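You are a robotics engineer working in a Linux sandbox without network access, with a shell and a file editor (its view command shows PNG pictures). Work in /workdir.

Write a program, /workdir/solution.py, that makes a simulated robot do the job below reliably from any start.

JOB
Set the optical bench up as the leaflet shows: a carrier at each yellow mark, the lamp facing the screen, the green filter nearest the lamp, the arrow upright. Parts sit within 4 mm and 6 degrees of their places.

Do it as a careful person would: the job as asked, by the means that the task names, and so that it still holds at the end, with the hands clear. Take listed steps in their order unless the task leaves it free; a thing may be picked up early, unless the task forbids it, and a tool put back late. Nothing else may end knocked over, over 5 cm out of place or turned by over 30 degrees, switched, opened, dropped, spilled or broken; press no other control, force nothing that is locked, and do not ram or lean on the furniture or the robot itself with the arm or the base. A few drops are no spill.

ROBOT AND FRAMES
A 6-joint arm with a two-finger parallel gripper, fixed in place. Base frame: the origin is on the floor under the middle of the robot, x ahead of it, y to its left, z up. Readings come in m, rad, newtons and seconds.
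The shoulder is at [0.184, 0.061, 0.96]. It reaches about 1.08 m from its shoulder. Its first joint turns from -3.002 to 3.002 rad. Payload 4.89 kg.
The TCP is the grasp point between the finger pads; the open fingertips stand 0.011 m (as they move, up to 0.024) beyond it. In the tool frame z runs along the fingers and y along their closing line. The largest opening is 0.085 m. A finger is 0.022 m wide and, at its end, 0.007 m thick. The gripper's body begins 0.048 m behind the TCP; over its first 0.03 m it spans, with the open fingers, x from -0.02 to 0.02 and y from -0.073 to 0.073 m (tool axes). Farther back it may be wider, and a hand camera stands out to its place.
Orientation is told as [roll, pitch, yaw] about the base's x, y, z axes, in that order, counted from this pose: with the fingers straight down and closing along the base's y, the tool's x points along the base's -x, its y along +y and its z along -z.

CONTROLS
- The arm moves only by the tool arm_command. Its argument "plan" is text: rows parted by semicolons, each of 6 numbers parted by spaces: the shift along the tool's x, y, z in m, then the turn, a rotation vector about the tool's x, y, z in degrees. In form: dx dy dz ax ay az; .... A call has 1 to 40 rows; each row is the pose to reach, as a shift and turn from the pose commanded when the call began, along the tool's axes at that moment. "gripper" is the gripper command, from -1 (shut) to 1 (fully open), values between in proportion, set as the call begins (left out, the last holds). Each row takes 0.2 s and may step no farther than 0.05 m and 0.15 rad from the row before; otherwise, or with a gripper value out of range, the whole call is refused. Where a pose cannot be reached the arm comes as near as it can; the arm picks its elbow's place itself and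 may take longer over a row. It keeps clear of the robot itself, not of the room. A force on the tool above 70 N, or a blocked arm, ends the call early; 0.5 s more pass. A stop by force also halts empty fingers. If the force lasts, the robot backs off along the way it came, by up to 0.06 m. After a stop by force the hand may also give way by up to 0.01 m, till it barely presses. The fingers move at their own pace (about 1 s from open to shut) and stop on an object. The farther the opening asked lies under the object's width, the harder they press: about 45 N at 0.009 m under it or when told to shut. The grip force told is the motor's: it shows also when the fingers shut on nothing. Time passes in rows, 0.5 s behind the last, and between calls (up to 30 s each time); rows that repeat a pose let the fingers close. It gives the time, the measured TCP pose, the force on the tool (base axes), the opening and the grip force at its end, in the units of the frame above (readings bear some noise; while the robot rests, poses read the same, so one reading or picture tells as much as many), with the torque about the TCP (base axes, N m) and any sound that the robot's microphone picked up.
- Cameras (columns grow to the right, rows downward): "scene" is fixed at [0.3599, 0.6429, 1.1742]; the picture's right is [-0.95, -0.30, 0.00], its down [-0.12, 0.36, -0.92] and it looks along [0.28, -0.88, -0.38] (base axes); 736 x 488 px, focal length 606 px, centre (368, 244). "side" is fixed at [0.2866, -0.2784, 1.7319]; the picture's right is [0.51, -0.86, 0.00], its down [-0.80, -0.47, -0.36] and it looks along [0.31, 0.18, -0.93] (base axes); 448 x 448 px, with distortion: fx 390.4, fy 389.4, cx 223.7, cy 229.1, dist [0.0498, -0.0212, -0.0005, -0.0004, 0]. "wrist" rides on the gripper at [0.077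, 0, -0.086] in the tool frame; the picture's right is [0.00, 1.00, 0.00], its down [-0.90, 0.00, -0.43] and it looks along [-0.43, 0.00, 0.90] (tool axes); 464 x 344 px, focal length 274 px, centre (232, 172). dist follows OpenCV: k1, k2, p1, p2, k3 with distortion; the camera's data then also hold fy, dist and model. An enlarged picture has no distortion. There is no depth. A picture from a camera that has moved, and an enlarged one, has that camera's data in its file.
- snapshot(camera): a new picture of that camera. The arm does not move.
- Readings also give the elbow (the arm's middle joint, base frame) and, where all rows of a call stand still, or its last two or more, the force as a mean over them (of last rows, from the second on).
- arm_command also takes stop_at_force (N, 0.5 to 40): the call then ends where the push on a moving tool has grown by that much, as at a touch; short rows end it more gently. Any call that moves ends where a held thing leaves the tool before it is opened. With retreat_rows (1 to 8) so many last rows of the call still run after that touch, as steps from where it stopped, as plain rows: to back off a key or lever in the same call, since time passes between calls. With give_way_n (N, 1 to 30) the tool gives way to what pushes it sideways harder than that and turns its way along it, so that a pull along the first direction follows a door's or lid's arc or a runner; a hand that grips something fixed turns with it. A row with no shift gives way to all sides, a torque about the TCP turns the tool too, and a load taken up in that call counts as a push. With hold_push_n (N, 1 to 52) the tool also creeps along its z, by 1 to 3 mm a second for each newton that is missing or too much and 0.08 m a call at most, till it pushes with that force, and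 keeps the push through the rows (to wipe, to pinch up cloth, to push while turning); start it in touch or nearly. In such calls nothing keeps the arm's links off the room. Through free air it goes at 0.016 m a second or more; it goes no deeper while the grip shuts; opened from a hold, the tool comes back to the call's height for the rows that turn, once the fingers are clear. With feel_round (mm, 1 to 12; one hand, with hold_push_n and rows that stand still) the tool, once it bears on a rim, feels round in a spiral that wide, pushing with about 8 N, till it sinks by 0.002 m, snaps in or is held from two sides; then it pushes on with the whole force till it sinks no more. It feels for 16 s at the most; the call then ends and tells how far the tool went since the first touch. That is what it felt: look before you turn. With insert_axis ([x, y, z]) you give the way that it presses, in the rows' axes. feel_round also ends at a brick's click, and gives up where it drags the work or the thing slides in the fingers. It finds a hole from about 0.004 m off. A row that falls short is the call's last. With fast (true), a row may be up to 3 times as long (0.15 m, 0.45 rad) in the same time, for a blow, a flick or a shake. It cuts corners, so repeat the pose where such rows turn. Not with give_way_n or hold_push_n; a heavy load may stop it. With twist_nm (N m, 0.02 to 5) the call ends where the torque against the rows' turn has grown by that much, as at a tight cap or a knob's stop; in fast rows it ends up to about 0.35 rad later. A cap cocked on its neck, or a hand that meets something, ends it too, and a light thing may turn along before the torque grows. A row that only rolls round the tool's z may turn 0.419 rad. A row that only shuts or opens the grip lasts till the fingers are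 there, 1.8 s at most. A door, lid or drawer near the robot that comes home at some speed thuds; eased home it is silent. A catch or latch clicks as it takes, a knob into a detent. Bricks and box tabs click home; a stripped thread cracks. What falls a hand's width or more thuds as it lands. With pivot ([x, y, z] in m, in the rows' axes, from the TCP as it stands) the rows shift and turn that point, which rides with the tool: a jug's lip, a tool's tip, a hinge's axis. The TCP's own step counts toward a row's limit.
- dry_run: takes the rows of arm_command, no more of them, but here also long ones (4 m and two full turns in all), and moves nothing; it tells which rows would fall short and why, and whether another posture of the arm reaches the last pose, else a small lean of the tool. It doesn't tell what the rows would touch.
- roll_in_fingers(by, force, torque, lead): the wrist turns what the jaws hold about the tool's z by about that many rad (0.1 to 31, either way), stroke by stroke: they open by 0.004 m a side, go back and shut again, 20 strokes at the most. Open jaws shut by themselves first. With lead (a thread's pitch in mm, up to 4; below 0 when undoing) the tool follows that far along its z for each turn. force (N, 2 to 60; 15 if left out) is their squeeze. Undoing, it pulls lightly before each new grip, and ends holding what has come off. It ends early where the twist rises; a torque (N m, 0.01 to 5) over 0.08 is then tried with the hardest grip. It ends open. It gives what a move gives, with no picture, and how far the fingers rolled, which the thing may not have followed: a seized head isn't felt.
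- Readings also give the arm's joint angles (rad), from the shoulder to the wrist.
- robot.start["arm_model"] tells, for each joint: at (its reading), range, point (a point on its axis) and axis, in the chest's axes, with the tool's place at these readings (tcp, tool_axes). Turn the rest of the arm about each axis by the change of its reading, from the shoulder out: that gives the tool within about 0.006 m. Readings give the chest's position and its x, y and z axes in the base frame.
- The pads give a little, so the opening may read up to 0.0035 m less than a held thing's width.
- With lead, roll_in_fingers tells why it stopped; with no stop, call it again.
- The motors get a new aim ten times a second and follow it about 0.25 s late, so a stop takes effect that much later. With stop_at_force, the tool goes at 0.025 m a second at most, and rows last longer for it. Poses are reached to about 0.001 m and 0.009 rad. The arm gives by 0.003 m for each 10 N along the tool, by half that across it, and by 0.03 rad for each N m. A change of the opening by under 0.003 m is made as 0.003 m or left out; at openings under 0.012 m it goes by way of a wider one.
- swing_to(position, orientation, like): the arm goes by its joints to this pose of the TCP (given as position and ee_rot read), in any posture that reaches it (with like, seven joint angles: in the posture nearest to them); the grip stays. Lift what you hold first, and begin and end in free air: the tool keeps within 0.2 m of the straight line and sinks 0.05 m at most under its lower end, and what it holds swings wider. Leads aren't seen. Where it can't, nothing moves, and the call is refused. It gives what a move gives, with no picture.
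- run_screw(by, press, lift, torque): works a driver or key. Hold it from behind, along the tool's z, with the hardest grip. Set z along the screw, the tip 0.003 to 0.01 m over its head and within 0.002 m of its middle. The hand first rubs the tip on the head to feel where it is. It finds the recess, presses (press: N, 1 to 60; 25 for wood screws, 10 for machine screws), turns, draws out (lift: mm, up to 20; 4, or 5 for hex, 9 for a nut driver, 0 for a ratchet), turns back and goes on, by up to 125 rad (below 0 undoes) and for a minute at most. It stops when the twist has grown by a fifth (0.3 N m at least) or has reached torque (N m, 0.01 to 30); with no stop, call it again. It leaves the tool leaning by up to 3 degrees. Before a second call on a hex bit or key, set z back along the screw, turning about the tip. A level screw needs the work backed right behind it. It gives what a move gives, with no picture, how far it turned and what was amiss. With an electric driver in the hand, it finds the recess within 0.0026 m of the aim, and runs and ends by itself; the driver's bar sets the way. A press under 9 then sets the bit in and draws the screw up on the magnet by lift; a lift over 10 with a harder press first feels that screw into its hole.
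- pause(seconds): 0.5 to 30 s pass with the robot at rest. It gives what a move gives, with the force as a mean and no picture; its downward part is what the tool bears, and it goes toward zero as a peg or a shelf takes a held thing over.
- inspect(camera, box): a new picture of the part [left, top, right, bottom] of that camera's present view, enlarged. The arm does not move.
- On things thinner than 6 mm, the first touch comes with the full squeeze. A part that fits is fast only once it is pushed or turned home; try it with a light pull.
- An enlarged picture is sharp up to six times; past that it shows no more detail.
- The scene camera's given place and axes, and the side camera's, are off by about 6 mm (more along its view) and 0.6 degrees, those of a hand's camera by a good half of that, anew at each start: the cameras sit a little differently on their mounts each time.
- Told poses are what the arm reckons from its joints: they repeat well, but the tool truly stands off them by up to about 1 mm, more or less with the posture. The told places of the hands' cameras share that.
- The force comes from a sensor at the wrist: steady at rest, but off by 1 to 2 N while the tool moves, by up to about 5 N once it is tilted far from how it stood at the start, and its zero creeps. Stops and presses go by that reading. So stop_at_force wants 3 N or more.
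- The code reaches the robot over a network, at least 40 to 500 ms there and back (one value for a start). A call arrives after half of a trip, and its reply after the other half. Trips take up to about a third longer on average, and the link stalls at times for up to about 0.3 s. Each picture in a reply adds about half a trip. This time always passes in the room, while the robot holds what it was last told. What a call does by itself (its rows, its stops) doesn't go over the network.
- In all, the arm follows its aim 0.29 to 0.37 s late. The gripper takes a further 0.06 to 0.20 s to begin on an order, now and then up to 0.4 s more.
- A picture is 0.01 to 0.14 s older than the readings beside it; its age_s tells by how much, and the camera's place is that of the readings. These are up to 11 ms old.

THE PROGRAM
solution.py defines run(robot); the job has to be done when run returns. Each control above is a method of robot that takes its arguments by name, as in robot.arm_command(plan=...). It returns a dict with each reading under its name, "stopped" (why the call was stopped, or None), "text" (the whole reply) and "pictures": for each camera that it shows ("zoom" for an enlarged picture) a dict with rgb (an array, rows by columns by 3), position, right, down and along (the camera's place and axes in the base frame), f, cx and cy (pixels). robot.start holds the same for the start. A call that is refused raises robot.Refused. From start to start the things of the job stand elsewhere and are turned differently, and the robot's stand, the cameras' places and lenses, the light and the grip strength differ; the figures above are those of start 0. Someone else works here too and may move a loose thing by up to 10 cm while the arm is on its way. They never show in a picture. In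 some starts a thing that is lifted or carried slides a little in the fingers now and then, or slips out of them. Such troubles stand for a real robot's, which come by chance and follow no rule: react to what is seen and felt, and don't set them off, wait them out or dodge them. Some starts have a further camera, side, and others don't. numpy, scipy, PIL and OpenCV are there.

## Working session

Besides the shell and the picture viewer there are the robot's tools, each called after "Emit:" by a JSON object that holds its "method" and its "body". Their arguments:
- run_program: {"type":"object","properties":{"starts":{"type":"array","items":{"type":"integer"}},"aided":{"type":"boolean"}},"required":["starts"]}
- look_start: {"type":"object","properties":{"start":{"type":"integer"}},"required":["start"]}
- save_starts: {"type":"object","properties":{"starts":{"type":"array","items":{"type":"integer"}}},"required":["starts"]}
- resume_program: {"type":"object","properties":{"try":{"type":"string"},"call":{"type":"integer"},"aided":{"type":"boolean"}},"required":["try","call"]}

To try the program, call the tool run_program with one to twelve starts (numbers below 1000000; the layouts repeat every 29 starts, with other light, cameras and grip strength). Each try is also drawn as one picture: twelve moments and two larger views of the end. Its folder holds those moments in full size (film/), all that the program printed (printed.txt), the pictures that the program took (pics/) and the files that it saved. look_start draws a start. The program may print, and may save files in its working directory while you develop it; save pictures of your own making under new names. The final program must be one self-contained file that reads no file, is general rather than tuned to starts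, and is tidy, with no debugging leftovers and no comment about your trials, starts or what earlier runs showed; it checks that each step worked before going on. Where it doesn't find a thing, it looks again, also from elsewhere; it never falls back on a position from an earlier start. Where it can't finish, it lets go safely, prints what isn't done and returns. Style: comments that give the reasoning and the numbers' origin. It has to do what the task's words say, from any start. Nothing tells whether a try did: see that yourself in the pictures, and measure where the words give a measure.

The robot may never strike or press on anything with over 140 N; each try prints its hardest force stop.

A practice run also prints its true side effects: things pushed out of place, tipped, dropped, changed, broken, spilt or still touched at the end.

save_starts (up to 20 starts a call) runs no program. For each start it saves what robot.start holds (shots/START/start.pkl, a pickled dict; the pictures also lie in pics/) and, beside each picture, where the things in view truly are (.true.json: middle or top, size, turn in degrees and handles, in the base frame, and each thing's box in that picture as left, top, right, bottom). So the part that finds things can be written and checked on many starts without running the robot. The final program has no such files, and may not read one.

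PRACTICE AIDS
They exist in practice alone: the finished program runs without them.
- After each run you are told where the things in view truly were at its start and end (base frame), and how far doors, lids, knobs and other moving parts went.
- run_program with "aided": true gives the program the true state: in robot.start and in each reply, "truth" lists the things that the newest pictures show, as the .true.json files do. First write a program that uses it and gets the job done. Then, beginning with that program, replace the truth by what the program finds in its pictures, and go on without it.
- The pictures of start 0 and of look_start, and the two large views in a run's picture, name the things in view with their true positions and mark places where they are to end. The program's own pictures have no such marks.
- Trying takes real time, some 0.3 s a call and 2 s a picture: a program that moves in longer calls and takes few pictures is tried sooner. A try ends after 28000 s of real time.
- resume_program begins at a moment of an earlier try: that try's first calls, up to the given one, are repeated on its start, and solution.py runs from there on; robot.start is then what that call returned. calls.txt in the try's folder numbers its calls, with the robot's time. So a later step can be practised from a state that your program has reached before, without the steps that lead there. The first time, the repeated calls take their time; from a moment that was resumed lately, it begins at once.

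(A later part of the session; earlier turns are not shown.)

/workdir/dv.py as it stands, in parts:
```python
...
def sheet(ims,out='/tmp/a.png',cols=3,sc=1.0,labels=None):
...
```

```bash
cd /workdir; ls -la . src runs; wc -l src/*; cat src/a_base.py src/b_shape.py src/c_hand.py
```

```text
.:
total 100
drwxr-xr-x  7 agent agent  4096 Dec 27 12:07 .
drwxr-xr-x 22 root  root   4096 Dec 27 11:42 ..
-rw-r--r--  1 agent agent  2652 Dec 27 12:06 W0.pkl
-rw-r--r--  1 agent agent 13918 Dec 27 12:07 W1.pkl
-rw-r--r--  1 agent agent   498 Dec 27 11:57 chk.py
-rw-r--r--  1 agent agent  4160 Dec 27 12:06 dims.py
-rw-r--r--  1 agent agent   583 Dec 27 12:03 dv.py
-rw-r--r--  1 agent agent   738 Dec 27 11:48 lay.py
-rw-r--r--  1 agent agent  2916 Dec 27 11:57 lib0.py
-rw-r--r--  1 agent agent  1113 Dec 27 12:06 m1.py
-rw-r--r--  1 agent agent  3661 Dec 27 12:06 m2.py
-rw-r--r--  1 agent agent  2385 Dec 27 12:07 m3.py
-rw-r--r--  1 agent agent   610 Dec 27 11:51 mont.py
drwxr-xr-x  2 agent agent  4096 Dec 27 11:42 pics
drwxr-xr-x 20 agent agent  4096 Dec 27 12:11 runs
drwxr-xr-x 31 agent agent  4096 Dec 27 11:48 shots
-rw-r--r--  1 agent agent  8545 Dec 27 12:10 solution.py
drwxr-xr-x  2 agent agent  4096 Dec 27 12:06 src
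drwxr-xr-x  3 agent agent  4096 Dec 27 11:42 start0

runs:
total 80
drwxr-xr-x 20 agent agent 4096 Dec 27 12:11 .
drwxr-xr-x  7 agent agent 4096 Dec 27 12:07 ..
drwxr-xr-x  3 agent agent 4096 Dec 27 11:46 002_start1
drwxr-xr-x  4 agent agent 4096 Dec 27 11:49 004_start0
drwxr-xr-x  4 agent agent 4096 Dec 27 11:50 005_start0
drwxr-xr-x  4 agent agent 4096 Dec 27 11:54 006_start0
drwxr-xr-x  4 agent agent 4096 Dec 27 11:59 007_start0
drwxr-xr-x  4 agent agent 4096 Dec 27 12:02 008_start0
drwxr-xr-x  4 agent agent 4096 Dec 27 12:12 009_start0
drwxr-xr-x  4 agent agent 4096 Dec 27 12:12 009_start15
drwxr-xr-x  4 agent agent 4096 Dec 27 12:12 009_start2
drwxr-xr-x  4 agent agent 4096 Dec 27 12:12 009_start23
drwxr-xr-x  4 agent agent 4096 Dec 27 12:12 009_start27
drwxr-xr-x  4 agent agent 4096 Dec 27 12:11 009_start30
drwxr-xr-x  4 agent agent 4096 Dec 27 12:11 009_start33
drwxr-xr-x  4 agent agent 4096 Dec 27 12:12 009_start41
drwxr-xr-x  4 agent agent 4096 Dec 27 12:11 009_start46
drwxr-xr-x  4 agent agent 4096 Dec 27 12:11 009_start48
drwxr-xr-x  4 agent agent 4096 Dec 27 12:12 009_start55
drwxr-xr-x  4 agent agent 4096 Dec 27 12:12 009_start6

src:
total 40
drwxr-xr-x 2 agent agent 4096 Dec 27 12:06 .
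drwxr-xr-x 7 agent agent 4096 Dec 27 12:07 ..
-rw-r--r-- 1 agent agent 1775 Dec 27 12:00 a_base.py
-rw-r--r-- 1 agent agent 6052 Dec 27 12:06 b_shape.py
-rw-r--r-- 1 agent agent 1670 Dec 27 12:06 c_hand.py
-rw-r--r-- 1 agent agent 3450 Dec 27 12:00 d_kin.py
-rw-r--r-- 1 agent agent 7646 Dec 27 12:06 e_vision.py
-rw-r--r-- 1 agent agent 2339 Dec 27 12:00 x_explore.py
   72 src/a_base.py
  127 src/b_shape.py
   36 src/c_hand.py
   67 src/d_kin.py
  139 src/e_vision.py
   45 src/x_explore.py
  486 total
import itertools

import cv2
import numpy as np
from scipy.spatial import ConvexHull
from scipy.spatial.transform import Rotation

MM = 0.001
X, Y, Z = np.eye(3)
# The tool's axes at ee_rot = 0: fingers straight down, closing along the base's y.
DOWN = np.diag([-1.0, 1.0, -1.0])


# ---------------------------------------------------------------- poses (4 x 4 matrices)

def pose(R=None, p=(0, 0, 0)):
    T = np.eye(4)
    if R is not None:
        T[:3, :3] = R
    T[:3, 3] = p
    return T


def inv(T):
    return pose(T[:3, :3].T, -T[:3, :3].T @ T[:3, 3])


def apply(T, points):
    return points @ T[:3, :3].T + T[:3, 3]


def shifted(T, by):
    """T moved by a vector given in the base frame."""
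    return pose(T[:3, :3], T[:3, 3] + by)


def turn(axis, degrees):
    return Rotation.from_rotvec(np.radians(degrees) * np.asarray(axis, float)).as_matrix()


def rotvec(R):
    return Rotation.from_matrix(R).as_rotvec()


def angle(A, B):
    """Degrees between the orientations of two poses."""
    return np.degrees(np.arccos(np.clip((np.sum(A[:3, :3] * B[:3, :3]) - 1) / 2, -1, 1)))


def distance(A, B):
    return np.linalg.norm(A[:3, 3] - B[:3, 3])


def unit(v):
    return v / np.maximum(np.linalg.norm(v, axis=-1, keepdims=True), 1e-12)


def twist(v):
    """The pose of a six-vector: shift, then rotation vector."""
    return pose(Rotation.from_rotvec(v[3:]).as_matrix(), v[:3])


def untwist(T):
    return np.r_[T[:3, 3], rotvec(T[:3, :3])]


def line(A, B, step, step_degrees=7.0):
    """Evenly spaced poses on the straight way from A (left out) to B."""
    n = int(max(1, np.ceil(distance(A, B) / step - 1e-6), np.ceil(angle(A, B) / step_degrees)))
    whole = untwist(inv(A) @ B)
    return [A @ twist(whole * i / n) for i in range(1, n + 1)]


# ---------------------------------------------------------------- solid shapes

class Piece:
    """A convex solid of one colour, given by its corners in mm."""

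    def __init__(self, corners, colour=None):
        self.corners = np.asarray(corners, float) * MM
        self.colour = colour
        self.middle = (self.corners.min(0) + self.corners.max(0)) / 2
        self.radius = np.linalg.norm(self.corners - self.middle, axis=1).max()
        self.hull = ConvexHull(self.corners)
        planes = self.hull.equations
        self.planes = planes[np.unique(planes.round(5) + 0.0, axis=0, return_index=True)[1]]

    def gap(self, points):
        """Distance of points outside the solid (a lower bound); below zero inside."""
        return (points @ self.planes[:, :3].T + self.planes[:, 3]).max(-1)

    def blocks(self, points, eye):
        """Which of the sight lines from the points to the eye pass through the solid."""
        start = points @ self.planes[:, :3].T + self.planes[:, 3]
        end = self.planes[:, :3] @ eye + self.planes[:, 3]
        with np.errstate(divide="ignore", invalid="ignore"):
            cross = start / (start - end)
        enter = np.where(start > 0, np.where(end > 0, np.inf, cross), 0).max(1)
        leave = np.where((start <= 0) & (end > 0), cross, 1).min(1)
        return enter < leave

    def edges(self):
        """Each edge as its two ends and the normals of its two faces."""
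        for i, triangle in enumerate(self.hull.simplices):
            for k, j in enumerate(self.hull.neighbors[i]):
                n1, n2 = self.hull.equations[i, :3], self.hull.equations[j, :3]
                if j > i and n1 @ n2 < 0.9999:
                    a, b = self.corners[np.delete(triangle, k)]
                    yield a, b, n1, n2

    def skin(self, step):
        """Points spread evenly over the faces, with their normals."""
        corners = self.corners[self.hull.simplices]
        sides = corners[:, 1:] - corners[:, :1]
        area = np.linalg.norm(np.cross(sides[:, 0], sides[:, 1]), axis=1) / 2
        k = np.arange(int(area.sum() / step**2) + 1) + 0.5
        face = np.searchsorted(np.cumsum(area), k / len(k) * area.sum())
        uv = np.outer(k, [0.7549, 0.5698]) % 1      # a low-discrepancy sequence
        uv = np.where(uv.sum(1, keepdims=True) > 1, 1 - uv, uv)
        points = corners[face, 0] + np.einsum("nk,nkd->nd", uv, sides[face])
        return points, self.hull.equations[face, :3]


def block(x, y, z, colour=None):
    """A box; each extent is (from, to), or one number for a half width."""
    spans = [(-s, s) if np.isscalar(s) else s for s in (x, y, z)]
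    return Piece(list(itertools.product(*spans)), colour)


def circle(radius, y, height, n=36):
    """Corners of a polygon round an axis along y, sized to straddle the true circle."""
    a = np.arange(n) * 2 * np.pi / n
    r = radius * 2 / (1 + np.cos(np.pi / n))
    return np.column_stack([r * np.cos(a), np.full(n, y), height + r * np.sin(a)])


def drum(profile, height, colour=None):
    """A round solid along y from its (radius, y) profile."""
    return Piece(np.vstack([circle(r, y, height) for r, y in profile]), colour)


def outline(points, normal, closed=True):
    """Lines that are drawn or cut on a face: corners in mm, and the face's normal."""
    points = np.asarray(points, float) * MM
    ends = np.roll(points, -1, 0)
    return [(a, b, normal) for a, b in zip(points, ends)][:None if closed else -1]


class Shape:
    """Convex pieces and drawn lines, sampled once for the camera and for collision tests."""

    def __init__(self, pieces, lines=(), step=2 * MM):
        self.pieces = pieces
        self.corners = np.vstack([p.corners for p in pieces])
        self.middle = (self.corners.min(0) + self.corners.max(0)) / 2
        self.radius = np.linalg.norm(self.corners - self.middle, axis=1).max()
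        edges = [e for p in pieces for e in p.edges()] + [(a, b, n, n) for a, b, n in lines]
        rows = []
        for a, b, n1, n2 in edges:
            n = int(np.ceil(np.linalg.norm(b - a) / step))
            rows += [(a + (b - a) * (i + 0.5) / n, unit(b - a), n1, n2) for i in range(n)]
        points, along, n1, n2 = np.array(rows).transpose(1, 0, 2)
        bend = np.sum(n1 * n2, 1)
        drawn = bend > 0.99999
        # Where pieces join, an edge is real only if the solid round it is not flat or whole.
        side = unit(n1 + n2)
        ring = [points + 0.2 * MM * (np.cos(a) * side + np.sin(a) * np.cross(along, side))
                for a in (np.arange(16) + 0.5) * np.pi / 8]
        filled = sum(self.gap(r) < 0 for r in ring)
        alone = sum((np.sum((r - points) * n1, 1) < 0) & (np.sum((r - points) * n2, 1) < 0)
                    for r in ring)
        keep = drawn | (filled == alone) | ((filled != 8) & (filled != 16))
        self.points, self.along, self.n1, self.n2 = points[keep], along[keep], n1[keep], n2[keep]
        # The facets of a round face show only where they form its outline.
        self.round = (~drawn & (bend > 0.95))[keep]

        skins = [p.skin(1.5 * step) for p in pieces]
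        points, normals = (np.vstack(s) for s in zip(*skins))
        colours = np.concatenate([[p.colour or ""] * len(s[0]) for p, s in zip(pieces, skins)])
        keep = self.gap(points + 0.2 * MM * normals) > 0
        self.skin, self.normals, self.colours = points[keep], normals[keep], colours[keep]

    def gap(self, points):
        return np.min([p.gap(points) for p in self.pieces], axis=0)


def hidden(points, eye, solids):
    """Which points the eye cannot see for the solids, a list of (pieces, pose)."""
    out = np.zeros(len(points), bool)
    for pieces, T in solids:
        local, origin = apply(inv(T), points), apply(inv(T), eye)
        rays = unit(local - origin)
        for piece in pieces:
            to = piece.middle - origin
            near = np.flatnonzero(to @ to - (rays @ to)**2 < piece.radius**2)
            if len(near):
                out[near] |= piece.blocks(local[near], origin)
    return out


# ---------------------------------------------------------------- the hand

# The hand camera in the tool frame, as built; its true seat is measured at each start.
CAMERA = pose(np.column_stack([Y, unit(np.array([-0.9031, 0, -0.4294])),
                               unit(np.array([-0.4294, 0, 0.9031]))]), (0.0768, 0, -0.086))
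FULL_OPENING = 0.085


def fingertip(opening):
    """How far the fingertips stand beyond the TCP. The fingers swing on links 57.5 mm long,
    which gives the stated 11 mm when open and 24 mm when shut."""
    return np.sqrt(0.0575**2 - (0.037 - (FULL_OPENING - opening) / 2)**2) - 0.033


def finger_pieces(opening):
    """Pads, finger bones and links at an opening, in the tool frame."""
    y, z = opening / 2 / MM, fingertip(opening) / MM

    def slab(half_width, section, side):
        return Piece([(x, side * a, b) for x in (-half_width, half_width) for a, b in section])

    knuckle = 55.5 + 6.6 * opening / FULL_OPENING, -64 - 24 * opening / FULL_OPENING
    pieces = []
    for side in (1, -1):
        pieces += [
            slab(11, [(y, z), (y + 7, z), (y + 7, z - 38), (y, z - 38)], side),
            slab(8, [(y + 7, z - 1), (y + 9, z - 3), (y + 14, z - 38), (y + 7, z - 38)], side),
            slab(14, [(y + 1, z - 38), (y + 14, z - 36), (y + 31, z - 47), (y + 30, z - 57),
                      (y + 1, z - 50)], side),
            slab(20, [(y + 1, z - 42), (y + 11, z - 39), (y + 15, z - 48), (20, -82), (6, -76)],
                 side),
            slab(12, [(y + 19, z - 51), (y + 31, z - 47), (knuckle[0] + 11, knuckle[1]),
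                      (knuckle[0] - 6, knuckle[1] - 6)], side)]
    return pieces
```

```bash
cd /workdir; cat src/d_kin.py src/e_vision.py src/x_explore.py
```

```text
# ---------------------------------------------------------------- the arm's kinematics

class Kinematics:
    """Closed-form model of the arm (three parallel joints and an offset wrist), with its
    lengths taken from arm_model. Only the posture of the start is used: elbow up."""

    def __init__(self, start):
        model = start["arm_model"]
        real = [i for i, axis in enumerate(model["axis"]) if any(axis)]
        point = np.array(model["point"])[real] + start["chest position"]
        across = np.array(model["axis"][real[1]])
        self.real = real
        self.limits = np.array(model["range"])[real]
        self.base = point[0]
        self.offsets = (point[1:5] - point[0]) @ across
        flat = point - np.outer((point - point[0]) @ across, across)
        self.upper = np.linalg.norm(flat[2] - flat[1])
        self.fore = np.linalg.norm(flat[3] - flat[2])
        self.link = abs((point[5] - point[4]) @ model["axis"][real[4]])
        tcp = np.array(model["tcp"]) + start["chest position"]
        self.hand = (tcp - point[4]) @ model["axis"][real[5]]

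    def _plane(self, q1):
        return np.array([np.cos(q1), np.sin(q1), 0]), np.array([-np.sin(q1), np.cos(q1), 0])

    def forward(self, q):
        """The tool's pose, and the elbow and the three corners of the wrist."""
        out, across = self._plane(q[0])
        pitch = q[1] + q[2] - q[3]
        elbow = self.base + self.upper * (np.sin(q[1]) * out + np.cos(q[1]) * Z)
        first = elbow + self.fore * (np.sin(q[1] + q[2]) * out + np.cos(q[1] + q[2]) * Z)
        second = first + self.offsets[3] * across
        link = np.cos(pitch) * out - np.sin(pitch) * Z
        third = second + self.link * link
        z = (-np.cos(pitch) * Z - np.sin(pitch) * out) * np.sin(q[4]) + across * np.cos(q[4])
        x = -link * np.cos(q[5]) - np.cross(z, link) * np.sin(q[5])
        tool = pose(np.column_stack([x, np.cross(z, x), z]), third + self.hand * z)
        return tool, np.array([elbow, first, second, third])

    def inverse(self, T, spare=0.008):
        """Joint angles for a tool pose, or None. It keeps `spare` metres from full stretch,
        0.06 rad from the joints' ends and 20 degrees from the wrist's singular line."""
        x, z = T[:3, 0], T[:3, 2]
        wrist = T[:3, 3] - self.hand * z - self.base
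        radius = np.hypot(wrist[0], wrist[1])
        if radius < 2 * self.offsets[3]:
            return None
        q1 = np.arctan2(wrist[1], wrist[0]) - np.arcsin(self.offsets[3] / radius)
        out, across = self._plane(q1)
        if abs(z @ across) > np.cos(np.radians(20)):
            return None
        pitch = np.arctan2(-z @ out, -z[2])
        a = wrist @ out - self.link * np.cos(pitch)
        b = wrist[2] + self.link * np.sin(pitch)
        span = np.hypot(a, b)
        if not 0.25 < span < self.upper + self.fore - spare:
            return None
        q3 = np.arccos((span**2 - self.upper**2 - self.fore**2) / (2 * self.upper * self.fore))
        q2 = np.arctan2(a, b) - np.arctan2(self.fore * np.sin(q3),
                                           self.upper + self.fore * np.cos(q3))
        link = np.cos(pitch) * out - np.sin(pitch) * Z
        q6 = np.arctan2(-x @ np.cross(z, link), -x @ link)
        q = np.array([q1, q2, q3, q2 + q3 - pitch, np.arccos(z @ across), q6])
        inside = (q > self.limits[:, 0] + 0.06) & (q < self.limits[:, 1] - 0.06)
        return q if inside.all() else None


# ---------------------------------------------------------------- pictures

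class View:
    """One picture of the hand camera, with the places of camera and hand."""

    def __init__(self, picture, opening, mount):
        self.rgb = picture["rgb"].astype(np.float32)
        axes = np.column_stack([picture[k] for k in ("right", "down", "along")])
        self.told = pose(Rotation.from_matrix(axes).as_matrix(), picture["position"])
        self.tool = self.told @ inv(CAMERA)
        self.camera = self.told @ mount
        self.f, self.centre = picture["f"], np.array([picture["cx"], picture["cy"]]) - 0.5
        self.size = np.array(self.rgb.shape[1::-1])
        self.hand = (finger_pieces(opening), self.tool)
        self.smooth = cv2.GaussianBlur(self.rgb, (0, 0), 0.8)
        self.slopes = [cv2.Sobel(self.smooth, -1, i, 1 - i, scale=1 / 8) for i in (1, 0)]

    def project(self, points):
        """Pixels and depths of points in the base frame."""
        local = apply(inv(self.camera), points)
        depth = np.maximum(local[..., 2], 1e-3)
        return local[..., :2] / depth[..., None] * self.f + self.centre, depth

    def rays(self, pixels):
        local = (np.asarray(pixels, float) - self.centre) / self.f
        return np.concatenate([local, np.ones_like(local[..., :1])], -1) @ self.camera[:3, :3].T

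    def onto(self, pixels, height):
        """Where the pixels' rays meet a level plane."""
        rays, eye = self.rays(pixels), self.camera[:3, 3]
        return eye + rays * (height - eye[2]) / np.minimum(rays[..., 2:], -1e-3)

    def sees(self, points, solids, border=3):
        pixels = self.project(points)[0]
        seen = ((pixels > border) & (pixels < self.size - 1 - border)).all(1)
        eye = self.camera[:3, 3]
        # Starting 0.4 mm along the sight line keeps a face from hiding its own points.
        lifted = points[seen] + 0.4 * MM * unit(eye - points[seen])
        seen[seen] = ~hidden(lifted, eye, [self.hand] + solids)
        return seen

    def edges(self, shape, T, solids):
        """The edge points of a shape that show: place in the shape, pixel, unit normal in the
        picture, depth, and whether they lie on a piece's outline."""
        to_eye = apply(inv(T), self.camera[:3, 3]) - shape.points
        front1, front2 = np.sum(to_eye * shape.n1, 1) > 0, np.sum(to_eye * shape.n2, 1) > 0
        rim = front1 != front2
        end_on = np.abs(np.sum(unit(to_eye) * shape.along, 1)) > 0.97
        k = np.flatnonzero((rim | (front1 & ~shape.round)) & ~end_on)
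        k = k[self.sees(apply(T, shape.points[k]), [(shape.pieces, T)] + solids)]
        pixels, depth = self.project(apply(T, shape.points[k]))
        ahead = self.project(apply(T, shape.points[k] + 0.1 * MM * shape.along[k]))[0]
        return shape.points[k], pixels, unit(ahead - pixels)[:, ::-1] * [1, -1], depth, rim[k]

    def steps(self, pixels, normals, reach, most=4):
        """The strongest colour steps across each edge point, within `reach` pixels: their
        offsets along the normal, and strengths from 0 to 1."""
        offsets = np.arange(-reach - 1, reach + 2, dtype=np.float32)
        tangents = normals[:, ::-1] * [1, -1]
        grid = pixels[:, None] + offsets[:, None] * normals[:, None]
        dx, dy = (sum(sample(s, grid + k * tangents[:, None]) for k in (-1.5, 0, 1.5)) / 3
                  for s in self.slopes)
        across, aslant = (np.linalg.norm(dx * v[:, None, :1] + dy * v[:, None, 1:], axis=2)
                          for v in (normals, tangents))
        # Contrast counts against the local brightness, so black on grey is an edge too.
        contrast = np.maximum(across - 1.5 * aslant, 0) / (sample(self.smooth, grid).mean(2) + 40)
        before, here, after = across[:, :-2], across[:, 1:-1], across[:, 2:]
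        contrast = np.where((here > before) & (here >= after), contrast[:, 1:-1], 0)
        exact = offsets[1:-1] + 0.5 * (before - after) / np.minimum(before - 2 * here + after, -1e-6)
        best = np.argsort(-contrast, axis=1)[:, :most]
        contrast = np.take_along_axis(contrast, best, 1)
        # The cameras' grain gives contrasts of about 0.01.
        return np.take_along_axis(exact, best, 1), contrast**2 / (contrast**2 + 0.03**2)


def sample(image, pixels):
    """Bilinear lookup; `pixels` is rows by columns by 2."""
    return cv2.remap(image, pixels.astype(np.float32), None, cv2.INTER_LINEAR,
                     borderMode=cv2.BORDER_REPLICATE)


# ---------------------------------------------------------------- fitting shapes to pictures

class Matches:
    """The edges of one shape in one view, each with the colour steps found near it."""

    def __init__(self, view, shape, T, solids, reach):
        self.view = view
        self.points, pixels, self.normals, depth, self.rim = view.edges(shape, T, solids)
        self.scale = depth / view.f                     # metres a pixel
        self.places = self.strength = np.zeros((0, 1))
        if len(pixels):
            offsets, self.strength = view.steps(pixels, self.normals,
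                                                int(reach / np.median(self.scale)) + 2)
            self.places = np.sum(pixels * self.normals, 1)[:, None] + offsets

    def misses(self, T, blur):
        """For each edge point the miss (m) to its likeliest step, and that step's weight."""
        pixels = self.view.project(apply(T, self.points))[0]
        miss = (self.places - np.sum(pixels * self.normals, 1)[:, None]) * self.scale[:, None]
        blur = np.maximum(blur, 0.7 * self.scale)[:, None]
        weight = self.strength * np.exp(-0.5 * (miss / blur)**2)
        best = np.arange(len(miss)), weight.argmax(1)
        return miss[best], weight[best]

    def gradient(self, T, frame):
        """How each edge point moves across its edge for a small twist about `frame`."""
        points = apply(T, self.points)
        local = apply(inv(self.view.camera), points)
        slope = np.c_[self.normals, -np.sum(self.normals * local[:, :2], 1) / local[:, 2]]
        slope = slope @ self.view.camera[:3, :3].T @ frame[:3, :3]
        return np.c_[slope, np.cross(apply(inv(frame), points), slope)]


def refine(shape, T, views, solids, play, frame=None, blurs=(2, 1.2, 0.7, 0.4, 0.3), prior=None):
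    """Fit a shape's pose to the colour steps in the views. `play` is how far it may be from
    the prior pose, as standard deviations (3 x mm, 3 x degrees) in `frame`: level axes through
    its middle unless given. Returns the pose and the share of its edges that were found."""
    prior = T if prior is None else prior
    frame = pose(p=apply(prior, shape.middle)) if frame is None else frame
    stiffness = np.diag(1 / (np.asarray(play) * np.repeat([MM, np.pi / 180], 3))**2)
    for blur in np.array(blurs) * MM:
        matches = [Matches(view, shape, T, solids, 2.5 * blur) for view in views]
        for _ in range(3):
            H = stiffness.copy()
            g = -stiffness @ untwist(inv(frame) @ T @ inv(prior) @ frame)
            for m in matches:
                miss, weight = m.misses(T, blur)
                J = m.gradient(T, frame)
                # Neighbouring points share their errors: about five count as one.
                weight = weight / (5 * np.maximum(blur, m.scale)**2)
                H += (J.T * weight) @ J
                g += (J.T * weight) @ miss
            T = frame @ twist(np.linalg.solve(H, g)) @ inv(frame) @ T
    found = np.concatenate([m.misses(T, 0.5 * MM)[1] for m in matches])
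    counts = np.concatenate([np.where(m.rim, 1, 0.4) for m in matches])
    return T, float(found @ counts / (counts.sum() + 5))

import pickle
CAM_P=np.array([0.077,0,-0.086]); CAM_R=np.array([[0,1,0],[-0.9031,0,-0.4294],[-0.4294,0,0.9031]]).T
def look_pose(target,dist,yaw,tilt,v=120):
    off=np.degrees(np.arctan((v-172)/274.4))
    R=turn(Z,yaw)@turn(Y,-(tilt-25.43-off))@DOWN
    ray=unit(R@CAM_R@np.array([0,(v-172)/274.4,1]))
    return pose(R,np.array(target)-ray*dist-R@CAM_P)
class XArm:
    def __init__(s,robot):
        s.r=robot;s.k=Kinematics(robot.start);s.take(robot.start);s.items=[];s.tag=''
    def take(s,r):
        s.last=r;s.T=pose(Rotation.from_euler('xyz',r['ee_rot']).as_matrix()@DOWN,r['position']);s.q=np.array(r['joint angles'])[s.k.real]
    def rows(s,P,**kw):
        while P:
            c,P=P[:40],P[40:];I=inv(s.T)
            txt=';'.join(' '.join('%.5f'%v for v in untwist(I@T)*[1,1,1,57.29578,57.29578,57.29578]) for T in c)
            r=s.r.arm_command(plan=txt,**kw);s.take(r)
            if r['stopped'] or 'out of reach' in r['text']: print(r['text']);return r
        return r
    def up(s,T,h):
        U=shifted(T,[0,0,max(0,h-T[2,3])])
        while s.k.inverse(U) is None: U=shifted(U,-0.01*unit(np.r_[U[:2,3]-[0.06,0],0]))
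        return U
    def go(s,T,h=0.93):
        A=s.up(s.T,h);B=s.up(T,h);qa,qb=s.k.inverse(A),s.k.inverse(B)
        P=line(s.T,A,0.04)
        n=int(np.abs(qb-qa).sum()/0.01)+1;prev=A
        for i in range(1,n+1):
            Q=s.k.forward(qa+(qb-qa)*i/n)[0]
            if distance(prev,Q)>0.035 or angle(prev,Q)>7: P.append(Q);prev=Q
        P+=line(prev,B,0.04)+line(B,T,0.04)+[T]
        return s.rows(P)
    def zoom(s,half,v=120,u=232):
        bx=[max(0,u-half*464/344),max(0,v-half),min(464,u+half*464/344),min(344,v+half)]
        return s.inspect(bx)
    def inspect(s,bx,cam='wrist'):
        r=s.r.inspect(camera=cam,box=bx);s.items.append(dict(tag=s.tag,pic=r['pictures']['zoom'],last={k:v for k,v in s.last.items() if k!='pictures'},own={k:v for k,v in r.items() if k!='pictures'}));return r
    def see(s,tag,t,size,views,dist=0.2):
        s.tag=tag
        for yaw,tilt in views:
            T=look_pose(t,dist,yaw,tilt)
            if s.k.inverse(T) is None: print('skip',tag,yaw,tilt);continue
            s.go(T); print(tag,yaw,tilt,np.round(untwist(inv(T)@s.T)*1000,1))
            s.zoom(int(size/2/dist*274))
    def save(s): pickle.dump(s.items,open('log.pkl','wb'))
```

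```bash
cd /workdir; cat dims.py dv.py lay.py; cat solution.py | tail -80
```

```text
# scratch: parametric models for measuring
exec(open('src/a_base.py').read())
for f in ['b_shape','c_hand','d_kin','e_vision']: exec(open(f'src/{f}.py').read())
def sq(h,z): return [(-h,-h,z),(h,-h,z),(h,h,z),(-h,h,z)]
def post(d,top): return Piece(sq(d['tip'],0)+sq(d['post'],d['taper'])+sq(d['post'],top))
def carrier(d):
    P=[block(d['x'],(s*d['ch'],s*d['y']),(0,d['chz'])) for s in (1,-1)]+[block(d['x'],d['y'],(d['chz'],d['deck'])),block(d['t'],d['t'],(d['deck'],d['top']))]
    Ls=outline(sq(d['hole'],d['top']),Z)
    for s in (1,-1):
        for x in (-d['w'],d['w']):
            Ls+=outline([(x,s*d['t'],d['deck']),(x,s*d['y'],d['deck'])],Z,False)+outline([(x,s*d['y'],3),(x,s*d['y'],d['deck'])],s*Y,False)
    return P,Ls
def frame(d,grooves):
    P=[post(d,d['bar0']),block(d['w'],d['t'],(d['bar0'],d['bar1']))];Ls=[]
    for s in (1,-1):
        P.append(block((s*d['gx'],s*d['w']),d['t'],(d['bar1'],d['top'])))
        ys=[-d['t']]+[g+k*d['g'] for g in grooves for k in (-1,1)]+[d['t']]
        for a,b in zip(ys[::2],ys[1::2]): P.append(block((s*d['in'],s*d['gx']),(a,b),(d['bar1'],d['top'])))
    return P,Ls
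def lens(d):
    r,t,c=d['r'],d['t'],d['c']
    P=[post(d,d['h']-r+1),drum([(r-c,-t),(r,c-t),(r,t-c),(r-c,t)],d['h'])]
    return P,outline(circle(d['ri'],t,d['h']),Y)+outline(circle(d['ri'],-t,d['h']),-Y)
def lamp(d):
    P=[post(d,d['h']-d['r']+1),drum([(d['rb'],d['y0']),(d['r'],d['y1']),(d['r'],d['y2'])],d['h']),drum([(d['R'],d['y2']),(d['R'],d['y3']),(d['Rf'],d['y4'])],d['h'])]
    return P,outline(circle(d['rg'],d['y4'],d['h']),Y)
def slide(d): return [block(d['w'],d['t'],(0,d['h']))],[]
def rail(d):
    r,c=d['r'],d['c']
    P=[block(d['L'],(d['y0'],d['y1']),(d['z0'],d['z1'])),Piece([(x,s*a,b) for x in (-d['Lr'],d['Lr']) for s in (1,-1) for a,b in [(r,d['z1']),(r,d['top']-d['cz']),(r-c,d['top'])]])]
    P+=[block((s*d['f0'],s*d['f1']),(d['fy0'],d['fy1']),(0,d['z0'])) for s in (1,-1)]
    Ls=[]
    for k in range(5):
        m=d['m%d'%k]
        for s in (-1,1): Ls+=outline([(m+s*d['mw'],d['y0']+1,d['z1']),(m+s*d['mw'],-r-1,d['z1'])],Z,False)
    return P,Ls
def holder(d,holes):
    Ls=[]
    for x in holes: Ls+=outline(np.array(sq(d['hole'],d['h']))+[x,0,0],Z)
    return [block(d['L'],d['w'],(0,d['h']))],Ls
def board(d): return [block(d['w'],(0,3),(0,d['h']))],[]
PD=dict(tip=3.,post=5.,taper=3.)
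MODELS=dict(
 carrier=(carrier,dict(x=18,y=20,ch=12.5,chz=12,deck=20,t=11,top=44,hole=6,w=0.8)),
 single=(lambda d:frame(d,[0]),dict(PD,w=29.5,t=6,bar0=34,bar1=40,top=78,gx=25.7,g=2.1,**{'in':21.5})),
 wide=(lambda d:frame(d,[0]),dict(PD,w=44.5,t=6,bar0=34,bar1=40,top=78,gx=40.7,g=2.1,**{'in':36.5})),
 double=(lambda d:frame(d,[-d['s'],d['s']]),dict(PD,w=29.5,t=14,bar0=34,bar1=40,top=78,gx=25.7,g=2.1,s=8,**{'in':21.5})),
 lens=(lens,dict(PD,r=28,t=6,c=1,h=65,ri=20)),
 lamp=(lamp,dict(PD,h=65,r=21.5,R=22.5,rb=18,y0=-31,y1=-27,y2=21,y3=30,y4=31,Rf=21.5,rg=18)),
 arrow=(slide,dict(w=25,t=1.5,h=56)),filter=(slide,dict(w=25,t=1.5,h=56)),aperture=(slide,dict(w=25,t=1.5,h=56)),screen=(slide,dict(w=40,t=1.5,h=60)),
 rail=(rail,dict(L=255,Lr=250,y0=-47,y1=30,z0=10,z1=16,r=12,c=2,cz=2,top=34,f0=220,f1=250,fy0=-55,fy1=45,mw=18,m0=-200,m1=-120,m2=-45,m3=20,m4=175)),
 holderA=(lambda d:holder(d,[-d['a'],0,d['a']]),dict(L=120,w=28,h=24,hole=5.5,a=91)),
 holderB=(lambda d:holder(d,[-d['a'],d['a']]),dict(L=90,w=28,h=24,hole=5.5,a=56)),
 rack=(lambda d:holder(d,[]),dict(L=170,w=20,h=16,hole=5)),
 leaflet=(board,dict(w=200,h=320)),
)
def build(n,d=None):
    f,d0=MODELS[n];P,Ls=f(d or d0);return Shape(P,Ls,step=(1.5*MM if n not in('rail','leaflet','rack','holderA','holderB') else 3*MM))
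def draw(view,items,solids=None,sc=1):
    im=view.rgb.astype(np.uint8).copy()
    if sc!=1: im=cv2.resize(im,None,fx=sc,fy=sc,interpolation=cv2.INTER_CUBIC)
    for k,(sh,T) in enumerate(items):
        oth=[(s.pieces,U) for j,(s,U) in enumerate(items) if j!=k]
        P,px,n,dp,rim=view.edges(sh,T,oth)
        for p,r in zip((px+0.5)*sc-0.5,rim): cv2.circle(im,(int(p[0]*16),int(p[1]*16)),12,(0,255,0) if r else (0,255,255),-1,cv2.LINE_AA,4)
    return im
def centred(n,R,c,sh): return pose(R,np.array(c)-R@sh.middle)
import pickle,numpy as np,cv2
def sheet(ims,out='/tmp/a.png',cols=3,sc=1.0,labels=None):
    ims=[cv2.resize(i,None,fx=sc,fy=sc,interpolation=cv2.INTER_AREA if sc<1 else cv2.INTER_CUBIC) if sc!=1 else i for i in ims]
    h=max(i.shape[0] for i in ims);w=max(i.shape[1] for i in ims);rows=-(-len(ims)//cols)
    M=np.zeros((rows*h,cols*w,3),np.uint8)
    for k,i in enumerate(ims):
        M[k//cols*h:k//cols*h+i.shape[0],k%cols*w:k%cols*w+i.shape[1]]=i
        if labels: cv2.putText(M,str(labels[k]),(k%cols*w+3,k//cols*h+14),0,0.45,(0,255,255),1)
    cv2.imwrite(out,M[:,:,::-1])
import json,pickle,sys
for s in range(29):
    th={}
    for c in ['scene','side','wrist']:
        try: d=json.load(open(f'shots/{s}/pics/000_{c}.true.json'))
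        except: continue
        for t in d['things']: th[(t['name'],tuple(t['centre']))]=t
    p=pickle.load(open(f'shots/{s}/start.pkl','rb'))
    print('==',s,p['position'],p['ee_rot'],list(p['pictures']),p['pictures']['scene']['position'],p['pictures']['scene']['f'],p['pictures']['wrist']['f'],p['pictures']['wrist']['rgb'].shape, p['chest position'])
    if len(sys.argv)>1:
      for t in th.values():
        if sys.argv[1]=='all' or sys.argv[1] in t['name']:
          print('   ',t['name'],t['centre'],t['size'],t['yaw'],t['tilt'],t['foot_top_z'],t.get('handles',''))
        out, across = self._plane(q1)
        if abs(z @ across) > np.cos(np.radians(20)):
            return None
        pitch = np.arctan2(-z @ out, -z[2])
        a = wrist @ out - self.link * np.cos(pitch)
        b = wrist[2] + self.link * np.sin(pitch)
        span = np.hypot(a, b)
        if not 0.25 < span < self.upper + self.fore - spare:
            return None
        q3 = np.arccos((span**2 - self.upper**2 - self.fore**2) / (2 * self.upper * self.fore))
        q2 = np.arctan2(a, b) - np.arctan2(self.fore * np.sin(q3),
                                           self.upper + self.fore * np.cos(q3))
        link = np.cos(pitch) * out - np.sin(pitch) * Z
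        q6 = np.arctan2(-x @ np.cross(z, link), -x @ link)
        q = np.array([q1, q2, q3, q2 + q3 - pitch, np.arccos(z @ across), q6])
        inside = (q > self.limits[:, 0] + 0.06) & (q < self.limits[:, 1] - 0.06)
        return q if inside.all() else None

import pickle
CAM_P=np.array([0.077,0,-0.086]); CAM_R=np.array([[0,1,0],[-0.9031,0,-0.4294],[-0.4294,0,0.9031]]).T
def look_pose(target,dist,yaw,tilt,v=120):
    off=np.degrees(np.arctan((v-172)/274.4))
    R=turn(Z,yaw)@turn(Y,-(tilt-25.43-off))@DOWN
    ray=unit(R@CAM_R@np.array([0,(v-172)/274.4,1]))
    return pose(R,np.array(target)-ray*dist-R@CAM_P)
class XArm:
    def __init__(s,robot):
        s.r=robot;s.k=Kinematics(robot.start);s.take(robot.start);s.items=[];s.tag=''
    def take(s,r):
        s.last=r;s.T=pose(Rotation.from_euler('xyz',r['ee_rot']).as_matrix()@DOWN,r['position']);s.q=np.array(r['joint angles'])[s.k.real]
    def rows(s,P,**kw):
        while P:
            c,P=P[:40],P[40:];I=inv(s.T)
            txt=';'.join(' '.join('%.5f'%v for v in untwist(I@T)*[1,1,1,57.29578,57.29578,57.29578]) for T in c)
            r=s.r.arm_command(plan=txt,**kw);s.take(r)
            if r['stopped'] or 'out of reach' in r['text']: print(r['text']);return r
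        return r
    def up(s,T,h):
        U=shifted(T,[0,0,max(0,h-T[2,3])])
        while s.k.inverse(U) is None: U=shifted(U,-0.01*unit(np.r_[U[:2,3]-[0.06,0],0]))
        return U
    def go(s,T,h=0.93):
        A=s.up(s.T,h);B=s.up(T,h);qa,qb=s.k.inverse(A),s.k.inverse(B)
        P=line(s.T,A,0.04)
        n=int(np.abs(qb-qa).sum()/0.01)+1;prev=A
        for i in range(1,n+1):
            Q=s.k.forward(qa+(qb-qa)*i/n)[0]
            if distance(prev,Q)>0.035 or angle(prev,Q)>7: P.append(Q);prev=Q
        P+=line(prev,B,0.04)+line(B,T,0.04)+[T]
        return s.rows(P)
    def zoom(s,half,v=120,u=232):
        bx=[max(0,u-half*464/344),max(0,v-half),min(464,u+half*464/344),min(344,v+half)]
        return s.inspect(bx)
    def inspect(s,bx,cam='wrist'):
        r=s.r.inspect(camera=cam,box=bx);s.items.append(dict(tag=s.tag,pic=r['pictures']['zoom'],last={k:v for k,v in s.last.items() if k!='pictures'},own={k:v for k,v in r.items() if k!='pictures'}));return r
    def see(s,tag,t,size,views,dist=0.2):
        s.tag=tag
        for yaw,tilt in views:
            T=look_pose(t,dist,yaw,tilt)
            if s.k.inverse(T) is None: print('skip',tag,yaw,tilt);continue
            s.go(T); print(tag,yaw,tilt,np.round(untwist(inv(T)@s.T)*1000,1))
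            s.zoom(int(size/2/dist*274))
    def save(s): pickle.dump(s.items,open('log.pkl','wb'))
def run(robot):
    a=XArm(robot);see=a.see
    truth=robot.start['truth']
    if isinstance(truth,dict): truth=truth['things']
    th={t['name']:t for t in truth}
    a.tag='survey'
    for k,az in enumerate([25,0,-25,-50]):
        for r,tilt in [(0.40,0),(0.64,18)][::1 if k%2==0 else -1]:
            T=pose(turn(Z,az)@turn(Y,-tilt)@DOWN,turn(Z,az)@[r,0,1.10]+[0.06,0,0])
            a.go(T,1.05);a.inspect([0,0,464,344])
    t=th['bench rail'];c=np.array(t['centre']);d=turn(Z,t['yaw'])@X
    see('rail',c+0.2*d*np.sign(d[1]),0.16,[(0,0),(0,55),(-90,45),(90,45),(150,20)],0.25)
    see('rail',c-0.2*d*np.sign(d[1]),0.16,[(0,30)],0.25)
    see('double',th['double frame']['centre'],0.13,[(-60,35),(60,35)],0.25)
    see('lamp',th['bench lamp']['centre'],0.14,[(0,28),(-50,45),(50,45)],0.28)
    r=robot.dry_run(plan='0 0 -0.1 0 0 0;0.9 0 0 0 0 0;0 0 0 0 0 0');print(r)
    pickle.dump((a.items,truth,{k:v for k,v in robot.start.items() if k!='pictures'}),open('log.pkl','wb'))
```

View /workdir/start0/pics/000_scene.png

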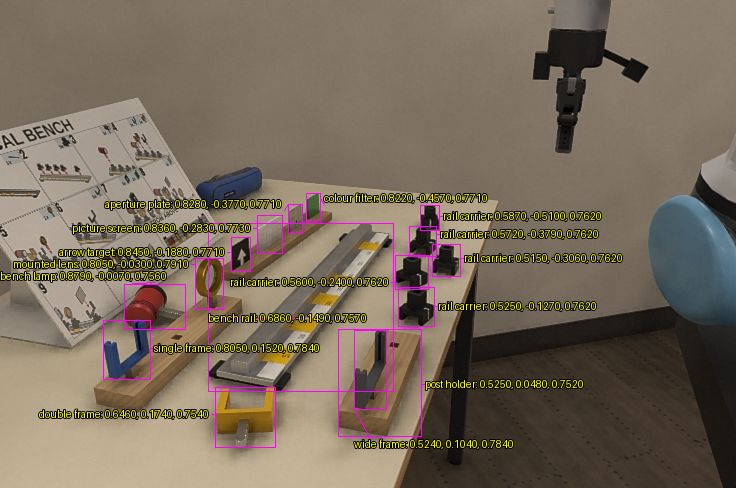

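```bash
cd /workdir; cat > t1.py <<'E'
import sys
from dv import *
s=sys.argv[1];tags=sys.argv[2].split(',')
items,truth,st=pickle.load(open(f'runs/009_start{s}/log.pkl','rb'))
ims=[i['pic']['rgb'] for i in items if i['tag'] in tags]
sheet(ims,cols=4,sc=0.75,labels=list(range(len(ims))))
E
python3 t1.py 0 survey,rail,double,lamp; ls runs/009_start0; head -c 1500 runs/009_start0/printed.txt
```

```text
calls.txt
film
film.png
log.pkl
pics
printed.txt
solution.py
rail 0 0 [ 0.3 -0.   1.7  4.5  1.5  1.9]
rail 0 55 [ 0.2 -0.4 -0.3 -2.4  1.4  3.1]
rail -90 45 [ 0.3  0.2  0.   2.1 -2.2 -3.3]
rail 90 45 [ 0.1  0.  -0.1 -1.1 -2.2  1.5]
rail 150 20 [-0.  -0.2  0.5  4.4  1.5  4. ]
rail 0 30 [-1.4 -0.7 -1.   4.9  0.  -3.9]
double -60 35 [ 0.2 -0.3 -2.  -3.8  3.3 -4.9]
double 60 35 [ 0.7 -0.3 -0.6  2.5  0.3  6.8]
lamp 0 28 [-0.1  1.2  0.2  2.   1.1 -0. ]
lamp -50 45 [-0.4  0.3  0.3 -3.3  4.8 -5.8]
lamp 50 45 [-0.4  1.  -0.8  7.8 -2.2 -2. ]
{'stopped': None, 'text': 'every row is in reach', 'every row is in reach': '', 'truth': [{'name': 'bench rail', 'centre': [0.686, -0.149, 0.757], 'size': [0.51, 0.1, 0.034], 'yaw': -90.0, 'tilt': 0, 'foot_top_z': [0.74, 0.774]}, {'name': 'rail carrier', 'centre': [0.525, -0.127, 0.762], 'size': [0.036, 0.04, 0.044], 'yaw': 75.0, 'tilt': 0, 'foot_top_z': [0.74, 0.784]}, {'name': 'rail carrier', 'centre': [0.56, -0.24, 0.762], 'size': [0.036, 0.04, 0.044], 'yaw': 59.0, 'tilt': 0, 'foot_top_z': [0.74, 0.784]}, {'name': 'rail carrier', 'centre': [0.515, -0.306, 0.762], 'size': [0.036, 0.04, 0.044], 'yaw': -92.0, 'tilt': 0, 'foot_top_z': [0.74, 0.784]}, {'name': 'rail carrier', 'centre': [0.572, -0.379, 0.762], 'size': [0.036, 0.04, 0.044], 'yaw': -99.0, 'tilt': 0, 'foot_top_z': [0.74, 0.784]}, {'name': 'rail carrier', 'centre': [0.587, -0.51, 0.762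], 'size': [0.036, 0.04, 0.044], 'yaw': -163.0, 'tilt': 0, 'foot_top_z': [0.74, 0.784]}, {'name': 'single frame', 'centre': [0.805, 0.152, 0.784], 'size': [0.059, 0.01
```

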